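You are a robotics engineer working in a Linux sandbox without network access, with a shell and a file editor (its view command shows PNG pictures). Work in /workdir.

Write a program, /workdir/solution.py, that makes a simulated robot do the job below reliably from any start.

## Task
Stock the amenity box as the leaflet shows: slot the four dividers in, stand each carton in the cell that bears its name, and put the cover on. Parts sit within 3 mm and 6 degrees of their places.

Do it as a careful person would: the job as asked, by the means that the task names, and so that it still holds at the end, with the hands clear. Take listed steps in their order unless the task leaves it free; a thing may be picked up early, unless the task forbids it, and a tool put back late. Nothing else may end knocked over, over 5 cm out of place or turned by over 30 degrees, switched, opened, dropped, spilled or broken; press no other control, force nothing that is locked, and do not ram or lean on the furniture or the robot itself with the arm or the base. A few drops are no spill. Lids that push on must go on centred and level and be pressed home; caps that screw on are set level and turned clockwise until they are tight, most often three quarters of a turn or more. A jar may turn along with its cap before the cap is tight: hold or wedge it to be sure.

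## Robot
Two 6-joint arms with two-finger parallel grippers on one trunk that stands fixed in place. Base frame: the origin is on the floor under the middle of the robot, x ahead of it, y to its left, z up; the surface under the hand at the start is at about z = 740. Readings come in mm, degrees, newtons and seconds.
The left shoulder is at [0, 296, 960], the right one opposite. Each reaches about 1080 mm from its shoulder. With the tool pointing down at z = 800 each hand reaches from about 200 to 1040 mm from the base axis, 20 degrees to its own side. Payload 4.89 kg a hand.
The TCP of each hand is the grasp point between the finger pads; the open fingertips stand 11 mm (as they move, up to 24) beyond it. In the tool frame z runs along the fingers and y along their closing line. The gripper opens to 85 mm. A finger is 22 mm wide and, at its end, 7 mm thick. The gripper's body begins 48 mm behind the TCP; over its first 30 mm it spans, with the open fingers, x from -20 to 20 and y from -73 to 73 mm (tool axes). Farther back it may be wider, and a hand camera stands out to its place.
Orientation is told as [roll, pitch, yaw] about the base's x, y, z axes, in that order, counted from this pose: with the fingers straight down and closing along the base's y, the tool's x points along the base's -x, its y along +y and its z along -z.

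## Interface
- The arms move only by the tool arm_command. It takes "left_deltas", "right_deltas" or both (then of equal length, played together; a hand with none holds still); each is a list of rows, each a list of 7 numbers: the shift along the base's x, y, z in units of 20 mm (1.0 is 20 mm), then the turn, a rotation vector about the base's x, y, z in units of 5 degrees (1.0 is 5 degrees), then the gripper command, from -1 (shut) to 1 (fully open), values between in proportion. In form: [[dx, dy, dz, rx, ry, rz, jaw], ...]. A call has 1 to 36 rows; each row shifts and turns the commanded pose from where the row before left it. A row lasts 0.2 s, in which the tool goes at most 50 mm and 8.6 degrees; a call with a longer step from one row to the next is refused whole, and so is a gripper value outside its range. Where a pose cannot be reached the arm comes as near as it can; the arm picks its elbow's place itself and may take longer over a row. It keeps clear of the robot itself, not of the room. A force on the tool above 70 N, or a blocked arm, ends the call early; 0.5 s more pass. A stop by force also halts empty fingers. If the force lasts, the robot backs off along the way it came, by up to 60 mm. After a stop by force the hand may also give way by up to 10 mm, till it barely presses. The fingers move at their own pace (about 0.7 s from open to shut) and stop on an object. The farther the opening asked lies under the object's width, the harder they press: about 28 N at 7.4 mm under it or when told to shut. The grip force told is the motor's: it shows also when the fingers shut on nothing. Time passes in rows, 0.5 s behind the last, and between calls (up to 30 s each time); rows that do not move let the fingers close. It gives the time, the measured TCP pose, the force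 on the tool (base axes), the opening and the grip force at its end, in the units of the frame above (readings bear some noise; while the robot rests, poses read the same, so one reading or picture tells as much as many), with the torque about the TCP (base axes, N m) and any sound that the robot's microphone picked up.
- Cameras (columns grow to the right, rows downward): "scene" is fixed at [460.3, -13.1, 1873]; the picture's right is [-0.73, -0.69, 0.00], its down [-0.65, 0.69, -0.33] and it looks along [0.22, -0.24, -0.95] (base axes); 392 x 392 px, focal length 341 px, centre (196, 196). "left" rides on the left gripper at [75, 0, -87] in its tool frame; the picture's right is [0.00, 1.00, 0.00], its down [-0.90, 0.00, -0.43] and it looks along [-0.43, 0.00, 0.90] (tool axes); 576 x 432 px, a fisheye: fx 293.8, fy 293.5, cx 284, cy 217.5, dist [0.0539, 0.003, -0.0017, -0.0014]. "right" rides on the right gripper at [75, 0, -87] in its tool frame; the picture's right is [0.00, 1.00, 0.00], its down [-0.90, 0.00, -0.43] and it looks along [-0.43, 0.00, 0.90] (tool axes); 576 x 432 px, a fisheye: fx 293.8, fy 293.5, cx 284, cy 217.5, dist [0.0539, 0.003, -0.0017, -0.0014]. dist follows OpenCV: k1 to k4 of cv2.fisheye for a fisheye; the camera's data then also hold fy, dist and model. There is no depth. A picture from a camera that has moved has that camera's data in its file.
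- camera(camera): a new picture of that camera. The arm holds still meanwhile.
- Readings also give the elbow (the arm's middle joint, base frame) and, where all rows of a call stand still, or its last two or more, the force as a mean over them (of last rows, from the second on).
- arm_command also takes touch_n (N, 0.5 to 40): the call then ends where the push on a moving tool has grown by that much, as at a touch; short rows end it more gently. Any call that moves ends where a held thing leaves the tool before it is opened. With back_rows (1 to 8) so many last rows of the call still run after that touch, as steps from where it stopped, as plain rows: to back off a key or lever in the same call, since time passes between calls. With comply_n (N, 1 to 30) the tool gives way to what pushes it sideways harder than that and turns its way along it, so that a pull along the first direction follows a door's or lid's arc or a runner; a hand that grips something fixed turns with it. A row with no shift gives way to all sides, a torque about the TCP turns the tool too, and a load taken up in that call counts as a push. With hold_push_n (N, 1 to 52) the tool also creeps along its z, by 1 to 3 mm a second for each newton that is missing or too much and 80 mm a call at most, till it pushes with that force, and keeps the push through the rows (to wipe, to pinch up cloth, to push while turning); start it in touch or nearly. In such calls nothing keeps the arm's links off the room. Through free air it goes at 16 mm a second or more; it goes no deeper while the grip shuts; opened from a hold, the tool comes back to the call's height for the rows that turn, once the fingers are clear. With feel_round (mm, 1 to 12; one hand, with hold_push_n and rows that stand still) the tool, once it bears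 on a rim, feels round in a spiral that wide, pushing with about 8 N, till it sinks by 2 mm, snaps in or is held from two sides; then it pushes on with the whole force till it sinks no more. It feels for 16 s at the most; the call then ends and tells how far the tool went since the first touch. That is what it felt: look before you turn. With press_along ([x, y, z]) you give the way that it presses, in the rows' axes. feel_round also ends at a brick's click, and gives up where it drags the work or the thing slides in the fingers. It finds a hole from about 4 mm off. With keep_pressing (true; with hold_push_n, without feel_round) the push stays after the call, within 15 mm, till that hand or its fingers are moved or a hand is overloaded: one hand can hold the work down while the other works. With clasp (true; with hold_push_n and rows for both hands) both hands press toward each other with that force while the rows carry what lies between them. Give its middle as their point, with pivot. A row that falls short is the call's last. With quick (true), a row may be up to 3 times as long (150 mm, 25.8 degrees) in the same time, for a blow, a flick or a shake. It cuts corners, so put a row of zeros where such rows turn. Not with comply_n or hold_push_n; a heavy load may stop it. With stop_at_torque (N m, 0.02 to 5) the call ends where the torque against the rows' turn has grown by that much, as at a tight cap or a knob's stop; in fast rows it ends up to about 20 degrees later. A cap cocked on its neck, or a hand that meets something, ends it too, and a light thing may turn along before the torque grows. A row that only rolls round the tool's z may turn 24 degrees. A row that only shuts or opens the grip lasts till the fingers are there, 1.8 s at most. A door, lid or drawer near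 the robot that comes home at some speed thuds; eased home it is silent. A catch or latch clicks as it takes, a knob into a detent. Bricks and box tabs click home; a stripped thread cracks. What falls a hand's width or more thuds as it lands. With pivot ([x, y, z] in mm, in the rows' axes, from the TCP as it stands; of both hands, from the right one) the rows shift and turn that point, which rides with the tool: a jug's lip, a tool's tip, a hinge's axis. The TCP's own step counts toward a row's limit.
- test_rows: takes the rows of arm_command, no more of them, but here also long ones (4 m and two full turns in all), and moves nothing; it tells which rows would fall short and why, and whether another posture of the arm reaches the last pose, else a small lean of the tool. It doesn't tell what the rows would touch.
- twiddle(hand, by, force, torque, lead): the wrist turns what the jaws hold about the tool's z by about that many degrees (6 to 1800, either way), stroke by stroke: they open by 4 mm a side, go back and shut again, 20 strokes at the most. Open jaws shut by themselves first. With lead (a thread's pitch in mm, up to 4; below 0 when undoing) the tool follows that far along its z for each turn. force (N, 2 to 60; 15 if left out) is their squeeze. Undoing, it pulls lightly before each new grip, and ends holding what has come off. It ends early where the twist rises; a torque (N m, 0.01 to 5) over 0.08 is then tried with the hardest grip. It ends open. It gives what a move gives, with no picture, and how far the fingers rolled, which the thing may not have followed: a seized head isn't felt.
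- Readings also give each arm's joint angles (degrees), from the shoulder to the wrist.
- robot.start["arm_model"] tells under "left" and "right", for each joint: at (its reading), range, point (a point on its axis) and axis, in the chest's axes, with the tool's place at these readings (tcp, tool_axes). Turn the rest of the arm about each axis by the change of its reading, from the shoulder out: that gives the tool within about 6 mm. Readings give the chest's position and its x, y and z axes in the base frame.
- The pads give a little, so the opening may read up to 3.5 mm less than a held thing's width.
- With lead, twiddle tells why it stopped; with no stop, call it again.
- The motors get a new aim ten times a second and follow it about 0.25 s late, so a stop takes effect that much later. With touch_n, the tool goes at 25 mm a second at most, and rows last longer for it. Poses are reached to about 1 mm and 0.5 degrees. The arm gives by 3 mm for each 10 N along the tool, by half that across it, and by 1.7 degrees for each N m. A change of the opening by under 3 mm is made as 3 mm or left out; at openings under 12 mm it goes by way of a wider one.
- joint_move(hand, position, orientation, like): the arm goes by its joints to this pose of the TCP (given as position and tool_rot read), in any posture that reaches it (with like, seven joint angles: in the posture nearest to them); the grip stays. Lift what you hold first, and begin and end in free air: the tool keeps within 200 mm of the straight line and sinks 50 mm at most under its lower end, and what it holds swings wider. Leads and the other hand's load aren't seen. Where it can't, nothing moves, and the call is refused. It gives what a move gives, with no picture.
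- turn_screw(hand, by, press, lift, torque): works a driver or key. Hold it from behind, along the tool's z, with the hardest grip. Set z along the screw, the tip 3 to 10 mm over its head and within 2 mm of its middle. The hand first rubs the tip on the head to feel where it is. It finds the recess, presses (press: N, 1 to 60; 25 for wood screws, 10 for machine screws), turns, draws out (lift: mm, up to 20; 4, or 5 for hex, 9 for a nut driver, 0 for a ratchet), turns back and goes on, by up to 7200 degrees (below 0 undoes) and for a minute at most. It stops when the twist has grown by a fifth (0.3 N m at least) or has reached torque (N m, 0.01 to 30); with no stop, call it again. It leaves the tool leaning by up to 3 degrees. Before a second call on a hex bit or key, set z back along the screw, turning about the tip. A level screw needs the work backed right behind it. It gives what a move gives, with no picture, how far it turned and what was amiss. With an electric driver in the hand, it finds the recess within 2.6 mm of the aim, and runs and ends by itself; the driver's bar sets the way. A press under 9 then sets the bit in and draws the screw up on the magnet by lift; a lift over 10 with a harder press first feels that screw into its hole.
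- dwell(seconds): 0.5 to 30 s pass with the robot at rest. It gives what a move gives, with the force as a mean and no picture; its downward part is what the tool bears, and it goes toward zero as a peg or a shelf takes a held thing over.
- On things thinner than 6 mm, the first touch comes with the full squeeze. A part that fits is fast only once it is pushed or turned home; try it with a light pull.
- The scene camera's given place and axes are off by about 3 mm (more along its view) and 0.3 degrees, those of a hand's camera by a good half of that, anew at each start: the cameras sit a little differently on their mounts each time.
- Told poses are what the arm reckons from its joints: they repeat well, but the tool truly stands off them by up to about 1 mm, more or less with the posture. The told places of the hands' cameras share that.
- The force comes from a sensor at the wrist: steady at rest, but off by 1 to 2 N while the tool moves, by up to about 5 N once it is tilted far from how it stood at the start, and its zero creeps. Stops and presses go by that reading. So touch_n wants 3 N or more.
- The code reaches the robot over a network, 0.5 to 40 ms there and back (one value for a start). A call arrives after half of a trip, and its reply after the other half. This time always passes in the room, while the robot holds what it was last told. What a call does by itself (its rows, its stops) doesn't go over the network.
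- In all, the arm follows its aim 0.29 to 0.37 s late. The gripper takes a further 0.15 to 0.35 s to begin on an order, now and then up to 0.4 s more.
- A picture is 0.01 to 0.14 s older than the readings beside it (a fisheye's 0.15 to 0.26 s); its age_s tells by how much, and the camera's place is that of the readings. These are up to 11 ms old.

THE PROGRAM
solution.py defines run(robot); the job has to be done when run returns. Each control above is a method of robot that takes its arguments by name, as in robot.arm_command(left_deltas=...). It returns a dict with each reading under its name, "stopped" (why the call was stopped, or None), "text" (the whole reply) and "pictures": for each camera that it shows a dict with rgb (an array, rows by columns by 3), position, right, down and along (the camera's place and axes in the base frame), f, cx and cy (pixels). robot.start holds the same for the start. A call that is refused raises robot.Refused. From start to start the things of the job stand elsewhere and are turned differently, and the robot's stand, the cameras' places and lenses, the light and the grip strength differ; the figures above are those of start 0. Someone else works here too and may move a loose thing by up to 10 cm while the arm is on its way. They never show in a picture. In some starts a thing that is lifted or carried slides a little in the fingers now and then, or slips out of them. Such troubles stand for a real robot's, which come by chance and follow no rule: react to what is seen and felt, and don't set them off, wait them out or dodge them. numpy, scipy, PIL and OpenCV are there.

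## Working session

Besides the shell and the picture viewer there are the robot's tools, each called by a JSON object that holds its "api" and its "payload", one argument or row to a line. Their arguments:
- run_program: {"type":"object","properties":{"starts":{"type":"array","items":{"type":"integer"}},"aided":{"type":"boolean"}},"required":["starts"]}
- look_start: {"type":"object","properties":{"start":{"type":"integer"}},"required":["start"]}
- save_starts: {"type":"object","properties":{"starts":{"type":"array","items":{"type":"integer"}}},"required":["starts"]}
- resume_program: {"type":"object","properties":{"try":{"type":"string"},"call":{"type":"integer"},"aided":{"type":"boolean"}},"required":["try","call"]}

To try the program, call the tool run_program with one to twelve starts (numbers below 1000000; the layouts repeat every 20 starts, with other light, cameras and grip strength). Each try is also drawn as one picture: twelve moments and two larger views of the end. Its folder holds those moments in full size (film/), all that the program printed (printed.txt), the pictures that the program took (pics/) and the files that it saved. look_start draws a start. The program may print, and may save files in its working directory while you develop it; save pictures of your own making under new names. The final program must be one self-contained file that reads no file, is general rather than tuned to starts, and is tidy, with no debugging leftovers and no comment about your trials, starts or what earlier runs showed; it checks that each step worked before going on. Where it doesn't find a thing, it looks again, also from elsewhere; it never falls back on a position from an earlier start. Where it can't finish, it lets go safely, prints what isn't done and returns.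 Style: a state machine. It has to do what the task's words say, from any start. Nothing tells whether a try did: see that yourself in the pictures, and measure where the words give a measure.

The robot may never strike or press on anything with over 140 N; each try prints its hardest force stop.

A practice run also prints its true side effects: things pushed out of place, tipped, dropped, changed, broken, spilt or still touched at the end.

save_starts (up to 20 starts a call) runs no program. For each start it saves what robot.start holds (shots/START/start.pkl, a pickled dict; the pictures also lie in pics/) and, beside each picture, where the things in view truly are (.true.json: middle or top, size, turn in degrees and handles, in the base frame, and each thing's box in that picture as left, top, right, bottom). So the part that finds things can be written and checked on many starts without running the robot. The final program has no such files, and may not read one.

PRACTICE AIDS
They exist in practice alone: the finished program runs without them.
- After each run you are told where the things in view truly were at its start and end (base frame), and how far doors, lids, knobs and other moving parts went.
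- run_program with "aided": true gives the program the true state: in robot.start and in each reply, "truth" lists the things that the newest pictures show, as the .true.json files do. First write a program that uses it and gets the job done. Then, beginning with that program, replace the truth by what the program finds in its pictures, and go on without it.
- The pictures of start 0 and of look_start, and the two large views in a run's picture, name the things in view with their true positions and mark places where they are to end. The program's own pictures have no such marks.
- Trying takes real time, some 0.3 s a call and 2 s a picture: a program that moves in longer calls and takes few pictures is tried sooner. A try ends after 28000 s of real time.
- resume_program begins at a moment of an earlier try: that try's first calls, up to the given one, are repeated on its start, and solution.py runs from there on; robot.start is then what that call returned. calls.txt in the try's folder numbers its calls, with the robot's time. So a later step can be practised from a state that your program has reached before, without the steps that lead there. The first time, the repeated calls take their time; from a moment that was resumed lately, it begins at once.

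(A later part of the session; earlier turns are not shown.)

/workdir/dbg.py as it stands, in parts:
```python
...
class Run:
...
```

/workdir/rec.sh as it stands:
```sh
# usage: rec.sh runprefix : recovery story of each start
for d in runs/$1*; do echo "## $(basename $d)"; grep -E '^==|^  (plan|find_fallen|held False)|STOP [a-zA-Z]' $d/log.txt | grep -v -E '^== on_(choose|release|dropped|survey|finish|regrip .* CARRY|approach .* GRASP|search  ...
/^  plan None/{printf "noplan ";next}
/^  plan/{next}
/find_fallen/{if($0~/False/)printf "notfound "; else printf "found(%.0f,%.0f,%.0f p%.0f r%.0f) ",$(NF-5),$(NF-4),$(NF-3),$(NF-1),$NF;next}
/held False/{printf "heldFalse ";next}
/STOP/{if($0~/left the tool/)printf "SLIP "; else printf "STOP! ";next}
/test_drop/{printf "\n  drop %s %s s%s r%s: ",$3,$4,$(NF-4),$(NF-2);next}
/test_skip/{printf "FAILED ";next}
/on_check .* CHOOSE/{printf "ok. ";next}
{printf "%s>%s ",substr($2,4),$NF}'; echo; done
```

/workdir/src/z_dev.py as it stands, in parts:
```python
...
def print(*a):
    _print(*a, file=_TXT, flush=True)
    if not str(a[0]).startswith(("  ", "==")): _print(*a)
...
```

```bash
cd /workdir; sh rec.sh 021 | cut -c1-700
```

```text
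## 021_start1

  drop first long s0.7 r-15: found(692,200,772 p-0 r-90) grasp>HAND_OVER heldFalse hand_over>CARRY ok. 
  drop second long s0.4 r0: found(685,335,768 p6 r-68) grasp>HAND_OVER heldFalse hand_over>SET_DOWN set_down>CHOOSE approach>SEARCH found(690,337,763 p6 r-104) grasp>SEARCH found(690,337,763 p6 r-101) grasp>SEARCH found(690,337,763 p6 r-101) FAILED noplan approach>NUDGE nudge>SEARCH noplan approach>NUDGE nudge>SEARCH noplan approach>NUDGE nudge>SEARCH noplan approach>NUDGE nudge>SEARCH noplan approach>NUDGE nudge>SEARCH FAILED 
  drop second short s0.7 r0: found(784,365,756 p0 r91) grasp>HAND_OVER hand_over>CARRY heldFalse heldFalse heldFalse heldFalse heldFalse regrip>SET_DOWN set_down>CHOOSE grasp>SEARCH found(679,296,758 p-0 r-138) noplan approach>NUDGE nudge>SEARCH found(718,213,771 p-0 r88) grasp>HAND_OVER hand_over>CARRY ok. 
## 021_start11

  drop first long s0.4 r0: found(665,170,748 p0 r104) grasp>SEARCH found(673,180,740 p-0 r-6) SLIP carry>DROPPED found(614,-2,759 p-4 r1) ok. 
  drop second long s0.4 r0: found(673,197,742 p-0 r-88) grasp>HAND_OVER heldFalse hand_over>CARRY ok. 
  drop first short s0.7 r-15: found(648,80,772 p0 r92) grasp>HAND_OVER hand_over>CARRY slot>REGRIP regrip>SET_DOWN set_down>CHOOSE slot>REGRIP regrip>SET_DOWN set_down>CHOOSE slot>REGRIP regrip>SET_DOWN set_down>CHOOSE slot>REGRIP regrip>SET_DOWN set_down>CHOOSE FAILED 
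  drop second short s0.15 r-15: found(672,207,743 p-1 r-91) grasp>HAND_OVER hand_over>CARRY slot>REGRIP regrip>SET_DOWN set_down>CHOOSE slot>REGRIP regrip>SET_DOWN set_down>CHOOSE SLIP carry>DROPPED found(664,174,740 p0 r-0) slot>REGRIP regrip>SET_DOWN set_down>CHOOSE FAILED 
## 021_start5

  drop first long s1.0 r0: found(739,79,758 p4 r0) ok. 
  drop second long s1.0 r15: found(727,71,759 p4 r-0) ok. 
  drop first short s1.0 r0: found(743,148,770 p1 r-89) grasp>HAND_OVER hand_over>CARRY ok. 
  drop second short s0.0 r0: found(780,451,754 p0 r-89) grasp>HAND_OVER SLIP hand_over>DROPPED found(722,326,742 p-1 r91) grasp>HAND_OVER hand_over>CARRY ok. 
## 021_start9

  drop first long s0.7 r-15: found(619,90,771 p-0 r89) grasp>HAND_OVER heldFalse hand_over>CARRY ok. 
  drop second long s0.0 r0: found(588,356,752 p-0 r-0) ok. 
  drop first short s0.7 r-15: found(615,104,768 p0 r-1) ok. 
  drop second short s0.7 r-15: found(615,39,769 p-0 r2) ok. 
```

```bash
cd /workdir && cat > t21.py <<'E'
from dbg import *
import sys,re
R=Run(sys.argv[1]);last={};L=open(R.d+'/log.txt').read().split('\n')
for n in sorted(R.truth):
    for t in R.truth[n]:
        if any(k in t['name'] for k in sys.argv[2:]):
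            k=t['name'];c=(tuple(t['centre']),t['tilt'])
            old=last.setdefault(k,[])
            if not any(np.linalg.norm(np.subtract(o[0],c[0]))<8 and abs(o[1]-c[1])<20 for o in old): print(n,k,t['centre'],t['yaw'],t['tilt']);old.append(c)
E
python3 t21.py 021_start1/ cover 2>/dev/null || python3 t21.py runs/021_start1 cover; python3 t21.py runs/021_start11 "long div" | head -20
```

```text
0 bamboo cover [511.0, 101.0, 771.0] -90.0 0
57 bamboo cover [498.0, -23.0, 771.0] -91.0 0
0 long divider [696.0, 361.0, 756.0] -10.0 0
0 long divider [688.0, 320.0, 756.0] -10.0 0
6 long divider [672.0, 181.0, 748.0] -35.0 117
12 long divider [671.0, 179.0, 751.0] -35.0 180
18 long divider [640.0, 2.0, 812.0] -91.0 179
19 long divider [613.0, -2.0, 770.0] -92.0 176
25 long divider [641.0, -39.0, 811.0] -91.0 179
27 long divider [660.0, -20.0, 758.0] -91.0 180
30 long divider [667.0, 189.0, 742.0] -32.0 90
36 long divider [667.0, 189.0, 800.0] -32.0 90
37 long divider [639.0, -41.0, 811.0] 89.0 0
39 long divider [623.0, -19.0, 758.0] 89.0 0
102 long divider [615.0, -20.0, 758.0] 88.0 0
102 long divider [652.0, -22.0, 758.0] -92.0 180
```

```bash
cd /workdir; ls; wc -l src/*; cat build.sh
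```

```text
acc.py
build.sh
cam.py
core.py
data.py
dbg.py
drop.py
ev.sh
fall.py
gm.py
lg.sh
mkdrop.sh
mont.py
only_div.py
pics
rec.sh
runs
shots
sm.sh
solution.py
src
src_v1
start0
summ.py
t1.py
t10.py
t11.py
t12.py
t13.py
t14.py
t15.py
t16.py
t17.py
t18.py
t19.py
t2.py
t20.py
t21.py
t3.py
t4.py
t5.py
t6.py
t7.py
t8.py
t9.py
t_seek.py
v
x1.py
x2.py
x3.py
x4.py
x5.py
x6.py
xlib.py
  217 src/a_kit.py
  203 src/b_shapes.py
  354 src/c_see.py
  116 src/d_arm.py
  270 src/e_plan.py
  550 src/f_job.py
  106 src/z_dev.py
 1816 total
cat src/[a-m]_*.py > core.py
if [ "$1" = final ]; then cp core.py solution.py; elif [ "$1" = dev ]; then cat core.py src/z_dev.py $2 > solution.py; fi
```

```bash
cd /workdir; cat src/f_job.py
```

```text
# ---------------------------------------------------------------- the job

WORK_AREA = ((280.0, 1120.0), (-720.0, 720.0))
LEAFLET_AREA = ((600.0, 1100.0), (-400.0, 400.0))
RESTING = (3.0, 3.0, 0.7, 0.15, 0.15, 3.0)
SHIFTS = ((0, 0), (0, 9), (0, -9), (9, 0), (-9, 0))
SIDE_LOOKS = ((-60.0, 90.0), (-60.0, -90.0), (80.0, 0.0))
SLOT_AIMS = (0.0, 0.0, 0.9, -0.9)
MAX_TRIES = 10
MAX_REFUSALS = 3

# two rounds of looks at the whole table, and the share of its edges a thing must show in each
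ROUNDS = (
    ({"left": (pose(450, 250, 1080), pose(680, 200, 1100, pitch=-15)),
      "right": (pose(450, -350, 1080), pose(700, -350, 1090, pitch=-15))}, 0.7),
    ({"left": (pose(560, 420, 1040), pose(560, 40, 1060)),
      "right": (pose(560, -140, 1060), pose(420, -560, 1020), pose(720, -540, 1030, pitch=-15))},
     0.5))


class Scene:
    """The things of the job, and the ways to find them in pictures."""

    def __init__(self):
        self.leaflet = Thing("leaflet", leaflet_shape())
        self.box = Thing("box", box_shape())
        self.stand = Thing("stand", stand_shape())
        names = ("first long", "second long", "first short", "second short")
        seats = (pose(0.0, GROOVE_Y, FLOOR), pose(0.0, -GROOVE_Y, FLOOR),
                 pose(-GROOVE_X, 0.0, FLOOR, 90.0), pose(GROOVE_X, 0.0, FLOOR, 90.0))
        self.dividers = [Divider(f"{name} divider", size, Place(self.box, seat),
                                 Place(self.stand, pose(0.0, y, STAND_SEAT)))
                         for name, seat, (y, size) in zip(names, seats, STAND_SLOTS)]
        self.cartons = [Carton(self.box, *cell) for cell in CELLS]
        self.cover = Cover(self.box)
        self.parts = [*self.dividers, *self.cartons, self.cover]

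    def others(self, *left_out):
        things = [self.leaflet, self.box, self.stand, *self.parts]
        return solids(thing for thing in things if thing.known and thing not in left_out)

    def sketch_of(self, thing):
        if thing is self.box:
            return box_sketch([n for n, part in enumerate(self.cartons) if part.carrier is thing])
        if thing is self.stand:
            return stand_sketch([n for n, part in enumerate(self.dividers) if part.carrier is thing])
        return thing.shape.sketch

    def over_box(self, part):
        return part.known and self.box.known and clearance(
            part_balls(part.shape), [levelled(part.pose, TABLE_Z + RIM)], solids([self.box])) < 25.0

    def judge(self, part):
        """Note whether a part is in its place; a divider there becomes part of the box's look."""
        part.seated, part.doubted = part.in_place(), False
        if part.seated:
            part.put(part.pose, self.box)
        self.box.shape = box_shape([(divider.shape.size, divider.seat.local)
                                    for divider in self.dividers if divider.seated])

    def fit(self, thing, views, guess, shifts=((0.0, 0.0),)):
        """Fit a resting thing near a guess; what it carries goes along and hides its edges."""
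        before = thing.local, thing.carrier
        thing.put(guess)
        fit = fit_nearby(views, thing.shape, guess, RESTING, self.others(thing), shifts)
        thing.local, thing.carrier = before
        fit.pose = pose(*fit.pose[:2, 3], guess[2, 3], yaw_of(fit.pose), *angles_of(guess)[1:])
        return fit

    def confirm(self, thing, views, least=0.6):
        """Find a thing about where it is thought to be; a divider's ends need not show."""
        endless = thing in self.dividers
        fit = self.fit(thing, views, thing.pose, SHIFTS[:1] if endless else SHIFTS)
        found = fit.sound(least, np.inf if endless else 1.2)
        if found:
            thing.put(fit.pose, thing.carrier)
        return found

    def locate(self, thing, view):
        """Find a thing where it was or, if it is the box or the stand, nearby."""
        return self.confirm(thing, [view]) or (
            thing not in self.parts and self.discover(thing, [view], around(thing.pose, 130.0), 0.6))

    def discover(self, thing, views, area, least):
        """Search an area for a thing that stands on the table, away from the other things."""
        if thing in self.dividers:
            return False
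        plan = Plan(views, solids(other for other in (self.leaflet, self.box, self.stand, self.cover)
                                  if other is not thing and other.known))
        barred = [(transform(other.pose, (x, 0, 0))[:2], 20.0) for other in self.cartons
                  if other is not thing and other.known and (other.shape.size == thing.shape.size).all()
                  for x in np.linspace(-0.5, 0.5, 7) * other.shape.size[0]]
        yaws = np.arange(0.0, 180.0 if thing in self.parts else 360.0, 5.0)
        best, merit = None, 0.0
        for _ in range(10):
            score, where = plan.seek(self.sketch_of(thing), area, yaws, barred)
            if score < 0.4 or merit > 0.85 + 0.3 * score:
                break
            barred.append((where[:2, 3], 45.0))
            where = self.fit(thing, views, where, SHIFTS).pose
            for fit in (self.fit(thing, [view], where) for view in views):
                if fit.sound(least, 1.2) and fit.support + 0.3 * score > merit:
                    best, merit = where, fit.support + 0.3 * score
        if best is not None:
            thing.put(best)
        return best is not None

    def find_fallen(self, part, views, area):
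        """Search an area for a part in any posture, also in its seat and where it came from."""
        shape, others = part.shape, self.others(part)
        plan = Plan(views, [(other, at) for other, at in others if other.colour == shape.colour])
        places = [place for place in (part.seat, part.home) if place.known]

        def rated(guess):
            fit = fit_fallen(views, shape, guess, others)
            slotted = any((place.offset(fit.pose) < (40, 2.5, 25, 3, 20)).all() for place in places)
            if fit.sound(0.6) and (slotted or clearance(part_balls(shape), [fit.pose], others) > -3):
                novelty = plan.novelty(shape, fit.pose)
                return fit.merit * fit.support ** 2 * novelty * (novelty > 0.3), fit.pose
            return 0.0, guess

        guesses = [*(place.pose for place in places), *fallen_guesses(plan, shape, area)]
        merit, best = max(map(rated, guesses), key=lambda entry: entry[0])
        if merit < 20.0:
            return False
        guesses = [best @ pose(x=shift) for shift in (0.0, -12.0, 12.0, -24.0, 24.0)]
        merit, best = max([(merit, best), *map(rated, guesses)], key=lambda entry: entry[0])
        part.put(right_way_up(views, shape, best))
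        for place in places:
            if (place.offset(part.pose) < (40.0, 6.0, 2.5, 4.0, 4.0)).all():
                part.put(levelled(part.pose, place.pose[2, 3]), place.carrier)
        return True

    def find(self, thing, views, area, least):
        """Search an area for a thing; with several views also for a part that has fallen over."""
        if thing in self.parts and self.box.known:
            self.confirm(self.box, views)
        found = self.discover(thing, views, area, least) or (
            thing in self.parts and len(views) > 1 and self.find_fallen(thing, views, area))
        if found and thing in self.parts and self.box.known:
            self.judge(thing)
        return found

    def measure_held(self, grasp, view):
        """Fit the held part in a picture; it may have slid along the fingers."""
        part, best = grasp.part, (0.0, None)
        for slide in np.arange(-21.0, 21.1, 3.0):
            guess = view.hand @ inverse(grasp.hand) @ pose(x=slide)
            fit = fit_edges([view], part.shape, guess, part.play, reaches=(6, 4, 2, 2))
            merit = fit.count - 2.0 * fit.spread[0] - 0.1 * abs(slide)
            if fit.support > 0.55 and fit.spread[0] < 1.0 and merit > best[0]:
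                best = (merit, fit.pose)
        if best[1] is not None:
            part.local = inverse(view.hand) @ best[1]
        return best[1] is not None


class State(enum.Enum):
    SURVEY = enum.auto()
    CHOOSE = enum.auto()
    SEARCH = enum.auto()
    APPROACH = enum.auto()
    NUDGE = enum.auto()
    GRASP = enum.auto()
    HAND_OVER = enum.auto()
    CARRY = enum.auto()
    REGRIP = enum.auto()
    SLOT = enum.auto()
    INSERT = enum.auto()
    RELEASE = enum.auto()
    CHECK = enum.auto()
    SET_DOWN = enum.auto()
    DROPPED = enum.auto()
    FINISH = enum.auto()
    DONE = enum.auto()


class Job:
    """The state machine: each state has a method that does its step and names the next state."""

    def __init__(self, robot):
        self.robot, self.scene = robot, Scene()
        self.left, self.right = Arm(robot, "left"), Arm(robot, "right")
        self.arm = self.left        # the arm whose turn it is
        self.part = None            # the part that is being put in
        self.grasp = None           # the way it is taken
        self.back = None            # where it can be set down
        self.wanted = None          # the thing to search for
        self.askew = False          # whether a divider has to be gripped anew
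        self.misses = 0             # failed attempts with the present grasp

    def run(self):
        state, refusals = State.SURVEY, 0
        while state is not State.DONE:
            try:
                state = getattr(self, f"on_{state.name.lower()}")()
            except self.robot.Refused as refusal:
                print(f"The robot refused a call: {refusal}")
                refusals += 1
                state = self.after_refusal(refusals)
        missing = [part.name for part in self.scene.parts if not part.seated]
        print("Not done: " + ", ".join(missing) if missing else "The box is stocked and covered.")

    def after_refusal(self, count):
        for arm in (self.left, self.right):
            arm.aim = arm.pose
        if count > MAX_REFUSALS + 2:
            return State.DONE
        if self.part is not None and self.part.carrier is self.arm:
            return State.SET_DOWN
        return State.FINISH if count > MAX_REFUSALS else State.CHOOSE

    # ------------------------------------------------------------ moving and looking

    def other(self, arm):
        return self.right if arm is self.left else self.left

    def arms_for(self, where):
        return [self.left, self.right] if where[1, 3] > 60.0 else [self.right, self.left]

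    def obstacles(self, arm, *left_out):
        other = self.other(arm)
        return [*self.scene.others(*left_out), (gripper_shape(other.width), other.pose)]

    def travel(self, arm, goal, rest=3):
        """Go to a pose clear of everything, with what the hand holds."""
        balls = gripper_balls(max(arm.width, arm.opening))
        load = [part for part in self.scene.parts if part.carrier is arm]
        for part in load:
            balls = np.r_[balls, part_balls(part.shape, part.local, sag=0.1)]
        if arm.move(*plan_route(arm.aim, goal, balls, self.obstacles(arm, *load)), rest=rest):
            arm.rise(15.0, stride=8.0, rest=rest)

    def take_turn(self, arm):
        """Clear the way for one arm."""
        other = self.other(arm)
        if distance_of(other.parking(), other.pose) > 20.0:
            self.travel(other, other.parking(), rest=0)
        self.arm = arm

    def hand_at(self, seat):
        """The hand's pose that brings the held part to a pose in the box."""
        return self.scene.box.pose @ seat @ pose(yaw=self.grasp.way.turn) @ inverse(self.part.local)

    def overview(self, outlooks):
        """Pictures of the whole table, from both hands."""
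        views = []
        for arm in (self.left, self.right):
            self.take_turn(arm)
            arm.opening = FULL_OPENING
            own = []
            for spot in outlooks[arm.side]:
                self.travel(arm, spot)
                own.append(arm.look())
            arm.calibrate(own)
            views += own
        return views

    def look_down_on(self, where):
        """A picture of a spot from well above it, or from as near to there as is clear."""
        arm = self.arm
        arm.opening = FULL_OPENING
        spot = pose(max(where[0, 3] - 10.0, 340.0), where[1, 3], TABLE_Z + 200.0)
        for _ in range(20):
            gap = clearance(gripper_balls(FULL_OPENING), [spot], self.obstacles(arm))
            if arm.overreach(spot) < 0.0 and gap > 20.0:
                break
            spot = pose(x=-15.0) @ spot
        self.travel(arm, spot)
        return arm.look()

    # ------------------------------------------------------------ states

    def on_survey(self):
        """Find the leaflet, the box, the stand with its dividers, the cover and the cartons."""
        scene, views = self.scene, []
        for outlooks, least in ROUNDS:
            views += self.overview(outlooks)
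            score, where = Plan(views).seek(scene.leaflet.shape.sketch, LEAFLET_AREA,
                                            np.arange(-40.0, 41.0, 4.0))
            if score > 0.4:
                scene.leaflet.put(where)
            if all([thing.known or scene.discover(thing, views, WORK_AREA, least)
                    for thing in (scene.box, scene.stand, scene.cover, *scene.cartons)]):
                break
        return State.CHOOSE

    def on_choose(self):
        """Go on in the leaflet's order, once no part lies astray on the box."""
        if self.part is None or self.part.seated or not self.scene.over_box(self.part):
            self.part = next((part for part in self.scene.parts if not part.seated), None)
        if self.part is None or self.part.tries >= MAX_TRIES:
            return State.FINISH
        if self.part.doubted:
            return State.CHECK
        self.part.tries += 1
        self.wanted = next((thing for thing in (self.scene.box, self.part.carrier or self.part)
                            if not thing.known), None)
        return State.APPROACH if self.wanted is None else State.SEARCH

    def on_search(self):
        """Look for a missing thing from above its last place, from around it, then everywhere."""
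        scene, thing = self.scene, self.wanted
        if thing.known:
            last, views = thing.pose, []
            self.take_turn(self.arms_for(last)[0])
            for offsets in ([(0.0, 0.0)], SIDE_LOOKS):
                views += [self.look_down_on(pose(*offset) @ last) for offset in offsets]
                if scene.find(thing, views, around(last, 150.0), 0.75):
                    return State.CHOOSE
        views = []
        for outlooks, least in ROUNDS:
            views += self.overview(outlooks)
            if scene.find(thing, views, WORK_AREA, least):
                return State.CHOOSE
        return State.FINISH

    def on_approach(self):
        """Come down over the part in two stages, looking at each, as it may have been moved."""
        scene, part = self.scene, self.part
        self.wanted = scene.stand if part.carrier is scene.stand else part
        for gap in (35.0, 8.0):
            before = part.pose
            grasp = self.grasp = plan_grasp(self.arms_for(before), part, scene.others(part))
            if grasp is None:
                return State.NUDGE
            self.take_turn(grasp.way.arm)
            self.arm.opening = grasp.opening
            self.travel(self.arm, backed(grasp.taking(), grasp.way.bite + gap))
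            if not scene.locate(self.wanted, self.arm.look()):
                return State.SEARCH
            if distance_of(part.pose, before) > 12.0:
                return State.CHOOSE
        return State.GRASP

    def on_nudge(self):
        """Draw a part that leaves the fingers no room into the open, with the fingertips on it."""
        part = self.part
        stroke = plan_nudge(self.arms_for(part.pose), part, self.scene.others(part))
        if stroke is not None:
            arm, hand, shift = stroke
            self.take_turn(arm)
            arm.opening = 0.0
            self.travel(arm, raised(hand, 20.0))
            if arm.feel(raised(hand, -4.0), force=3.0):
                arm.move(shift @ arm.aim, stride=3.0)
                part.put(shift @ part.pose)
            arm.rise(30.0, stride=8.0)
        self.wanted = part if stroke else self.wanted
        return State.SEARCH

    def on_grasp(self):
        """Take the part and lift it; beside a thin one, the fingertips feel for the ground."""
        scene, arm, part, grasp = self.scene, self.arm, self.part, self.grasp
        goal, found = grasp.taking(), Place(part.carrier, part.local)
        arm.move(backed(goal, grasp.way.bite + 8.0))
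        touched = arm.feel(backed(goal, -5.0 if grasp.thin else 0.0), force=6.0)
        if grasp.thin:
            arm.back_off(1.6 if touched else 0.0)
            grasp.hand = grasp.hand @ pose(z=min(0.0, arm.pose[2, 3] - goal[2, 3]))
        if arm.pose[2, 3] > goal[2, 3] + 3.5 or not grasp.shut():
            arm.back_off(30.0)
            self.wanted = part
            return State.SEARCH
        if not part.home.known:
            part.home.put(levelled(found.pose, TABLE_Z))
        self.back = found if grasp.face else part.home
        self.wanted, self.askew, self.misses = None, found.carrier is not scene.stand, 0
        arm.rise(max(30.0, TABLE_Z + part.hover - found.pose[2, 3]), stride=8.0)
        if not grasp.holds():
            return State.DROPPED
        if part is scene.cover and not all(carton.seated for carton in scene.cartons):
            return State.SET_DOWN
        return State.HAND_OVER if grasp.face else State.CARRY

    def on_hand_over(self):
        """Pass a part that is held by its side to the other hand, which takes it by its top."""
        scene, part, giver, taker = self.scene, self.part, self.arm, self.other(self.arm)
        giver.move(giver.aim, rest=2)
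        scene.measure_held(self.grasp, giver.look())
        side = np.sign(part.local[1, 2])
        yaw = 0.0 if side * giver.sign < 0 else -165.0 * giver.sign
        spot = pose(scene.box.pose[0, 3] - 170.0, scene.box.pose[1, 3], TABLE_Z + 140.0, yaw)
        self.travel(giver, spot @ pose(roll=45.0 * side) @ pose(pitch=self.grasp.way.pitch))
        if not self.grasp.holds():
            return State.DROPPED
        grasp = plan_grasp([taker], part, self.obstacles(taker, part), faces=(0.0,))
        if grasp is None:
            return State.SET_DOWN
        goal, taker.opening = grasp.taking(), grasp.opening
        self.travel(taker, goal @ pose(z=50.0))
        taker.move(goal @ pose(z=20.0), stride=8.0)
        if not taker.feel(goal) and grasp.shut():
            giver.set_opening(self.grasp.opening)
            self.arm, self.grasp, self.back = taker, grasp, part.home
        free = self.other(self.arm)
        free.move(free.aim @ pose(z=60.0), stride=8.0)
        self.take_turn(self.arm)
        return State.CARRY if self.arm is taker else State.SET_DOWN

    def on_carry(self):
        """Bring the part over its seat, and measure it and the box in one picture."""
        scene, arm, part = self.scene, self.arm, self.part
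        for _ in range(3):
            before = scene.box.pose
            self.travel(arm, slid(self.hand_at(at_height(part.show, part.hover)), part.lead))
            if not self.grasp.holds():
                return State.DROPPED
            view = arm.look()
            measured = scene.measure_held(self.grasp, view)
            if not scene.locate(scene.box, view):
                self.wanted = scene.box
                return State.SET_DOWN
            if distance_of(scene.box.pose, before) < 8.0:
                break
        if part not in scene.dividers:
            return State.INSERT if measured else State.SET_DOWN
        self.misses += not measured and not self.askew
        return State.SLOT if measured and not self.askew else State.REGRIP

    def on_regrip(self):
        """Stand a divider on a wall of the box and grip it anew, so it lies level in the hand."""
        arm, part, grasp = self.arm, self.part, self.grasp
        if self.misses >= len(SLOT_AIMS):
            return State.SET_DOWN
        part.local = inverse(grasp.hand) @ pose(x=(grasp.hand @ part.local)[0, 3])
        goal = min((self.hand_at(wall) for wall in part.walls), key=arm.overreach)
        arm.move(raised(goal, 35.0))
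        arm.move(raised(goal, 1.0), stride=3.0)
        if arm.feel(raised(goal, -4.0), force=4.0) and grasp.holds():
            arm.set_opening(grasp.width + 5.0)
            arm.move(at_height(arm.aim, goal[2, 3]))
            arm.set_opening(grasp.squeeze)
        arm.rise(part.hover - RIM, stride=8.0)
        self.askew = False
        return State.CARRY if grasp.holds() else State.DROPPED

    def on_slot(self):
        """Lead a divider in: one end first, pushed home in its groove, then the other end."""
        arm, part = self.arm, self.part
        aim = part.seat.local @ pose(y=SLOT_AIMS[self.misses])
        goal, seat = self.hand_at(aim), self.scene.box.pose @ aim
        length = part.shape.size[0]
        end = seat @ pose(yaw=0.0 if seat[:3, 0] @ goal[:3, 0] > 0 else 180.0) @ pose(x=-length / 2)

        def tipped(depth, tilt, shift, swing=0.0):
            return end @ pose(shift, 0.0, RIM - FLOOR - depth, swing, -tilt) @ inverse(end) @ goal

        above = tipped(RIM + 6.0 - part.hover, part.tilt, 1.5)
        arm.move(above)
        arm.trim(above, part.slack)
        blocked = arm.feel(at_height(arm.aim, tipped(6.0, part.tilt, 1.5)[2, 3]), force=12.0)
        if not blocked:
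            free = arm.torque
            arm.move(tipped(6.0, part.tilt, -0.7), stride=2.0)
            for number, aside in enumerate((0.0, 2.5, -2.5, 5.0, -5.0)):
                shift, swing = -1.5 - 0.4 * number, np.degrees(aside / length)
                arm.move(tipped(6.0, 0.0, shift, swing), stride=2.0, rest=2)
                blocked = np.linalg.norm(arm.torque - free) > 0.3
                if not blocked:
                    arm.move(tipped(9.0, 0.0, shift + 1.0, swing), stride=2.0)
                    arm.feel(at_height(arm.aim, goal[2, 3] - 7.0), force=16.0, stride=1.5)
                    break
        if not self.grasp.holds():
            return State.DROPPED
        if arm.pose[2, 3] < goal[2, 3] + part.drop:
            return State.RELEASE
        arm.move(at_height(arm.aim, above[2, 3] + 10.0), stride=6.0)
        self.misses += 1
        return State.REGRIP if self.grasp.holds() else State.DROPPED

    def on_insert(self):
        """Lower a carton into its cell, or the cover onto the box, until it stands."""
        arm, part = self.arm, self.part
        goal = self.hand_at(part.seat.local)
        above = raised(goal, part.hover - FLOOR - 4.0)
        arm.move(above)
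        arm.trim(above, part.slack)
        arm.feel(at_height(arm.aim, goal[2, 3] - 6.0), force=5.0, stride=1.5)
        if not self.grasp.holds():
            return State.DROPPED
        if arm.pose[2, 3] < goal[2, 3] + part.drop:
            return State.RELEASE
        arm.move(at_height(arm.aim, above[2, 3] + 4.0), stride=6.0)
        self.misses += 1
        return State.CARRY if self.misses < 2 else State.SET_DOWN

    def on_release(self):
        box, arm, part = self.scene.box, self.arm, self.part
        arm.set_opening(self.grasp.width + 7.0)
        part.put(part.seat.pose, box)
        arm.rise(40.0, stride=6.0, rest=3)
        part.watch = arm, Place(box, inverse(box.pose) @ arm.aim)
        return State.CHECK

    def on_check(self):
        """See whether the part stands in its place; if it is off, it is taken again."""
        scene, part = self.scene, self.part
        self.wanted = part
        if part.watch is None:
            return State.SEARCH
        arm, spot = part.watch
        if part.doubted:
            self.take_turn(arm)
            arm.opening = FULL_OPENING
            self.travel(arm, spot.pose)
        view = arm.look()
        if part is not scene.cover:
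            scene.confirm(scene.box, [view])
        if not scene.confirm(part, [view], least=0.45):
            return State.SEARCH
        scene.judge(part)
        return State.CHOOSE

    def on_set_down(self):
        """Put the held part back where it came from, and let go."""
        arm, part, back = self.arm, self.part, self.back
        hand = min((back.pose @ pose(yaw=turn) @ inverse(part.local) for turn in (0.0, 180.0)),
                   key=lambda hand: abs(yaw_of(hand)) + 2.0 * tilt_of(hand))
        self.travel(arm, raised(hand, part.hover), rest=0)
        if self.grasp.holds():
            arm.feel(at_height(arm.aim, hand[2, 3] - 6.0))
        if not self.grasp.holds():
            return State.DROPPED
        arm.set_opening(self.grasp.opening)
        part.put(part.pose, back.carrier)
        arm.back_off(40.0)
        self.part = None
        return State.CHOOSE if self.wanted is None else State.SEARCH

    def on_dropped(self):
        """The part has left the fingers; cartons that it may have hit are to be checked again."""
        scene, part = self.scene, self.part
        part.put(levelled(part.pose, TABLE_Z))
        if scene.over_box(part):
            for carton in scene.cartons:
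                if carton.seated:
                    carton.seated, carton.doubted = False, True
        self.arm.rise(40.0, stride=8.0)
        self.wanted = part
        return State.SEARCH

    def on_finish(self):
        for arm in (self.arm, self.other(self.arm)):
            self.travel(arm, arm.parking(), rest=0)
        return State.DONE


def run(robot):
    Job(robot).run()
```

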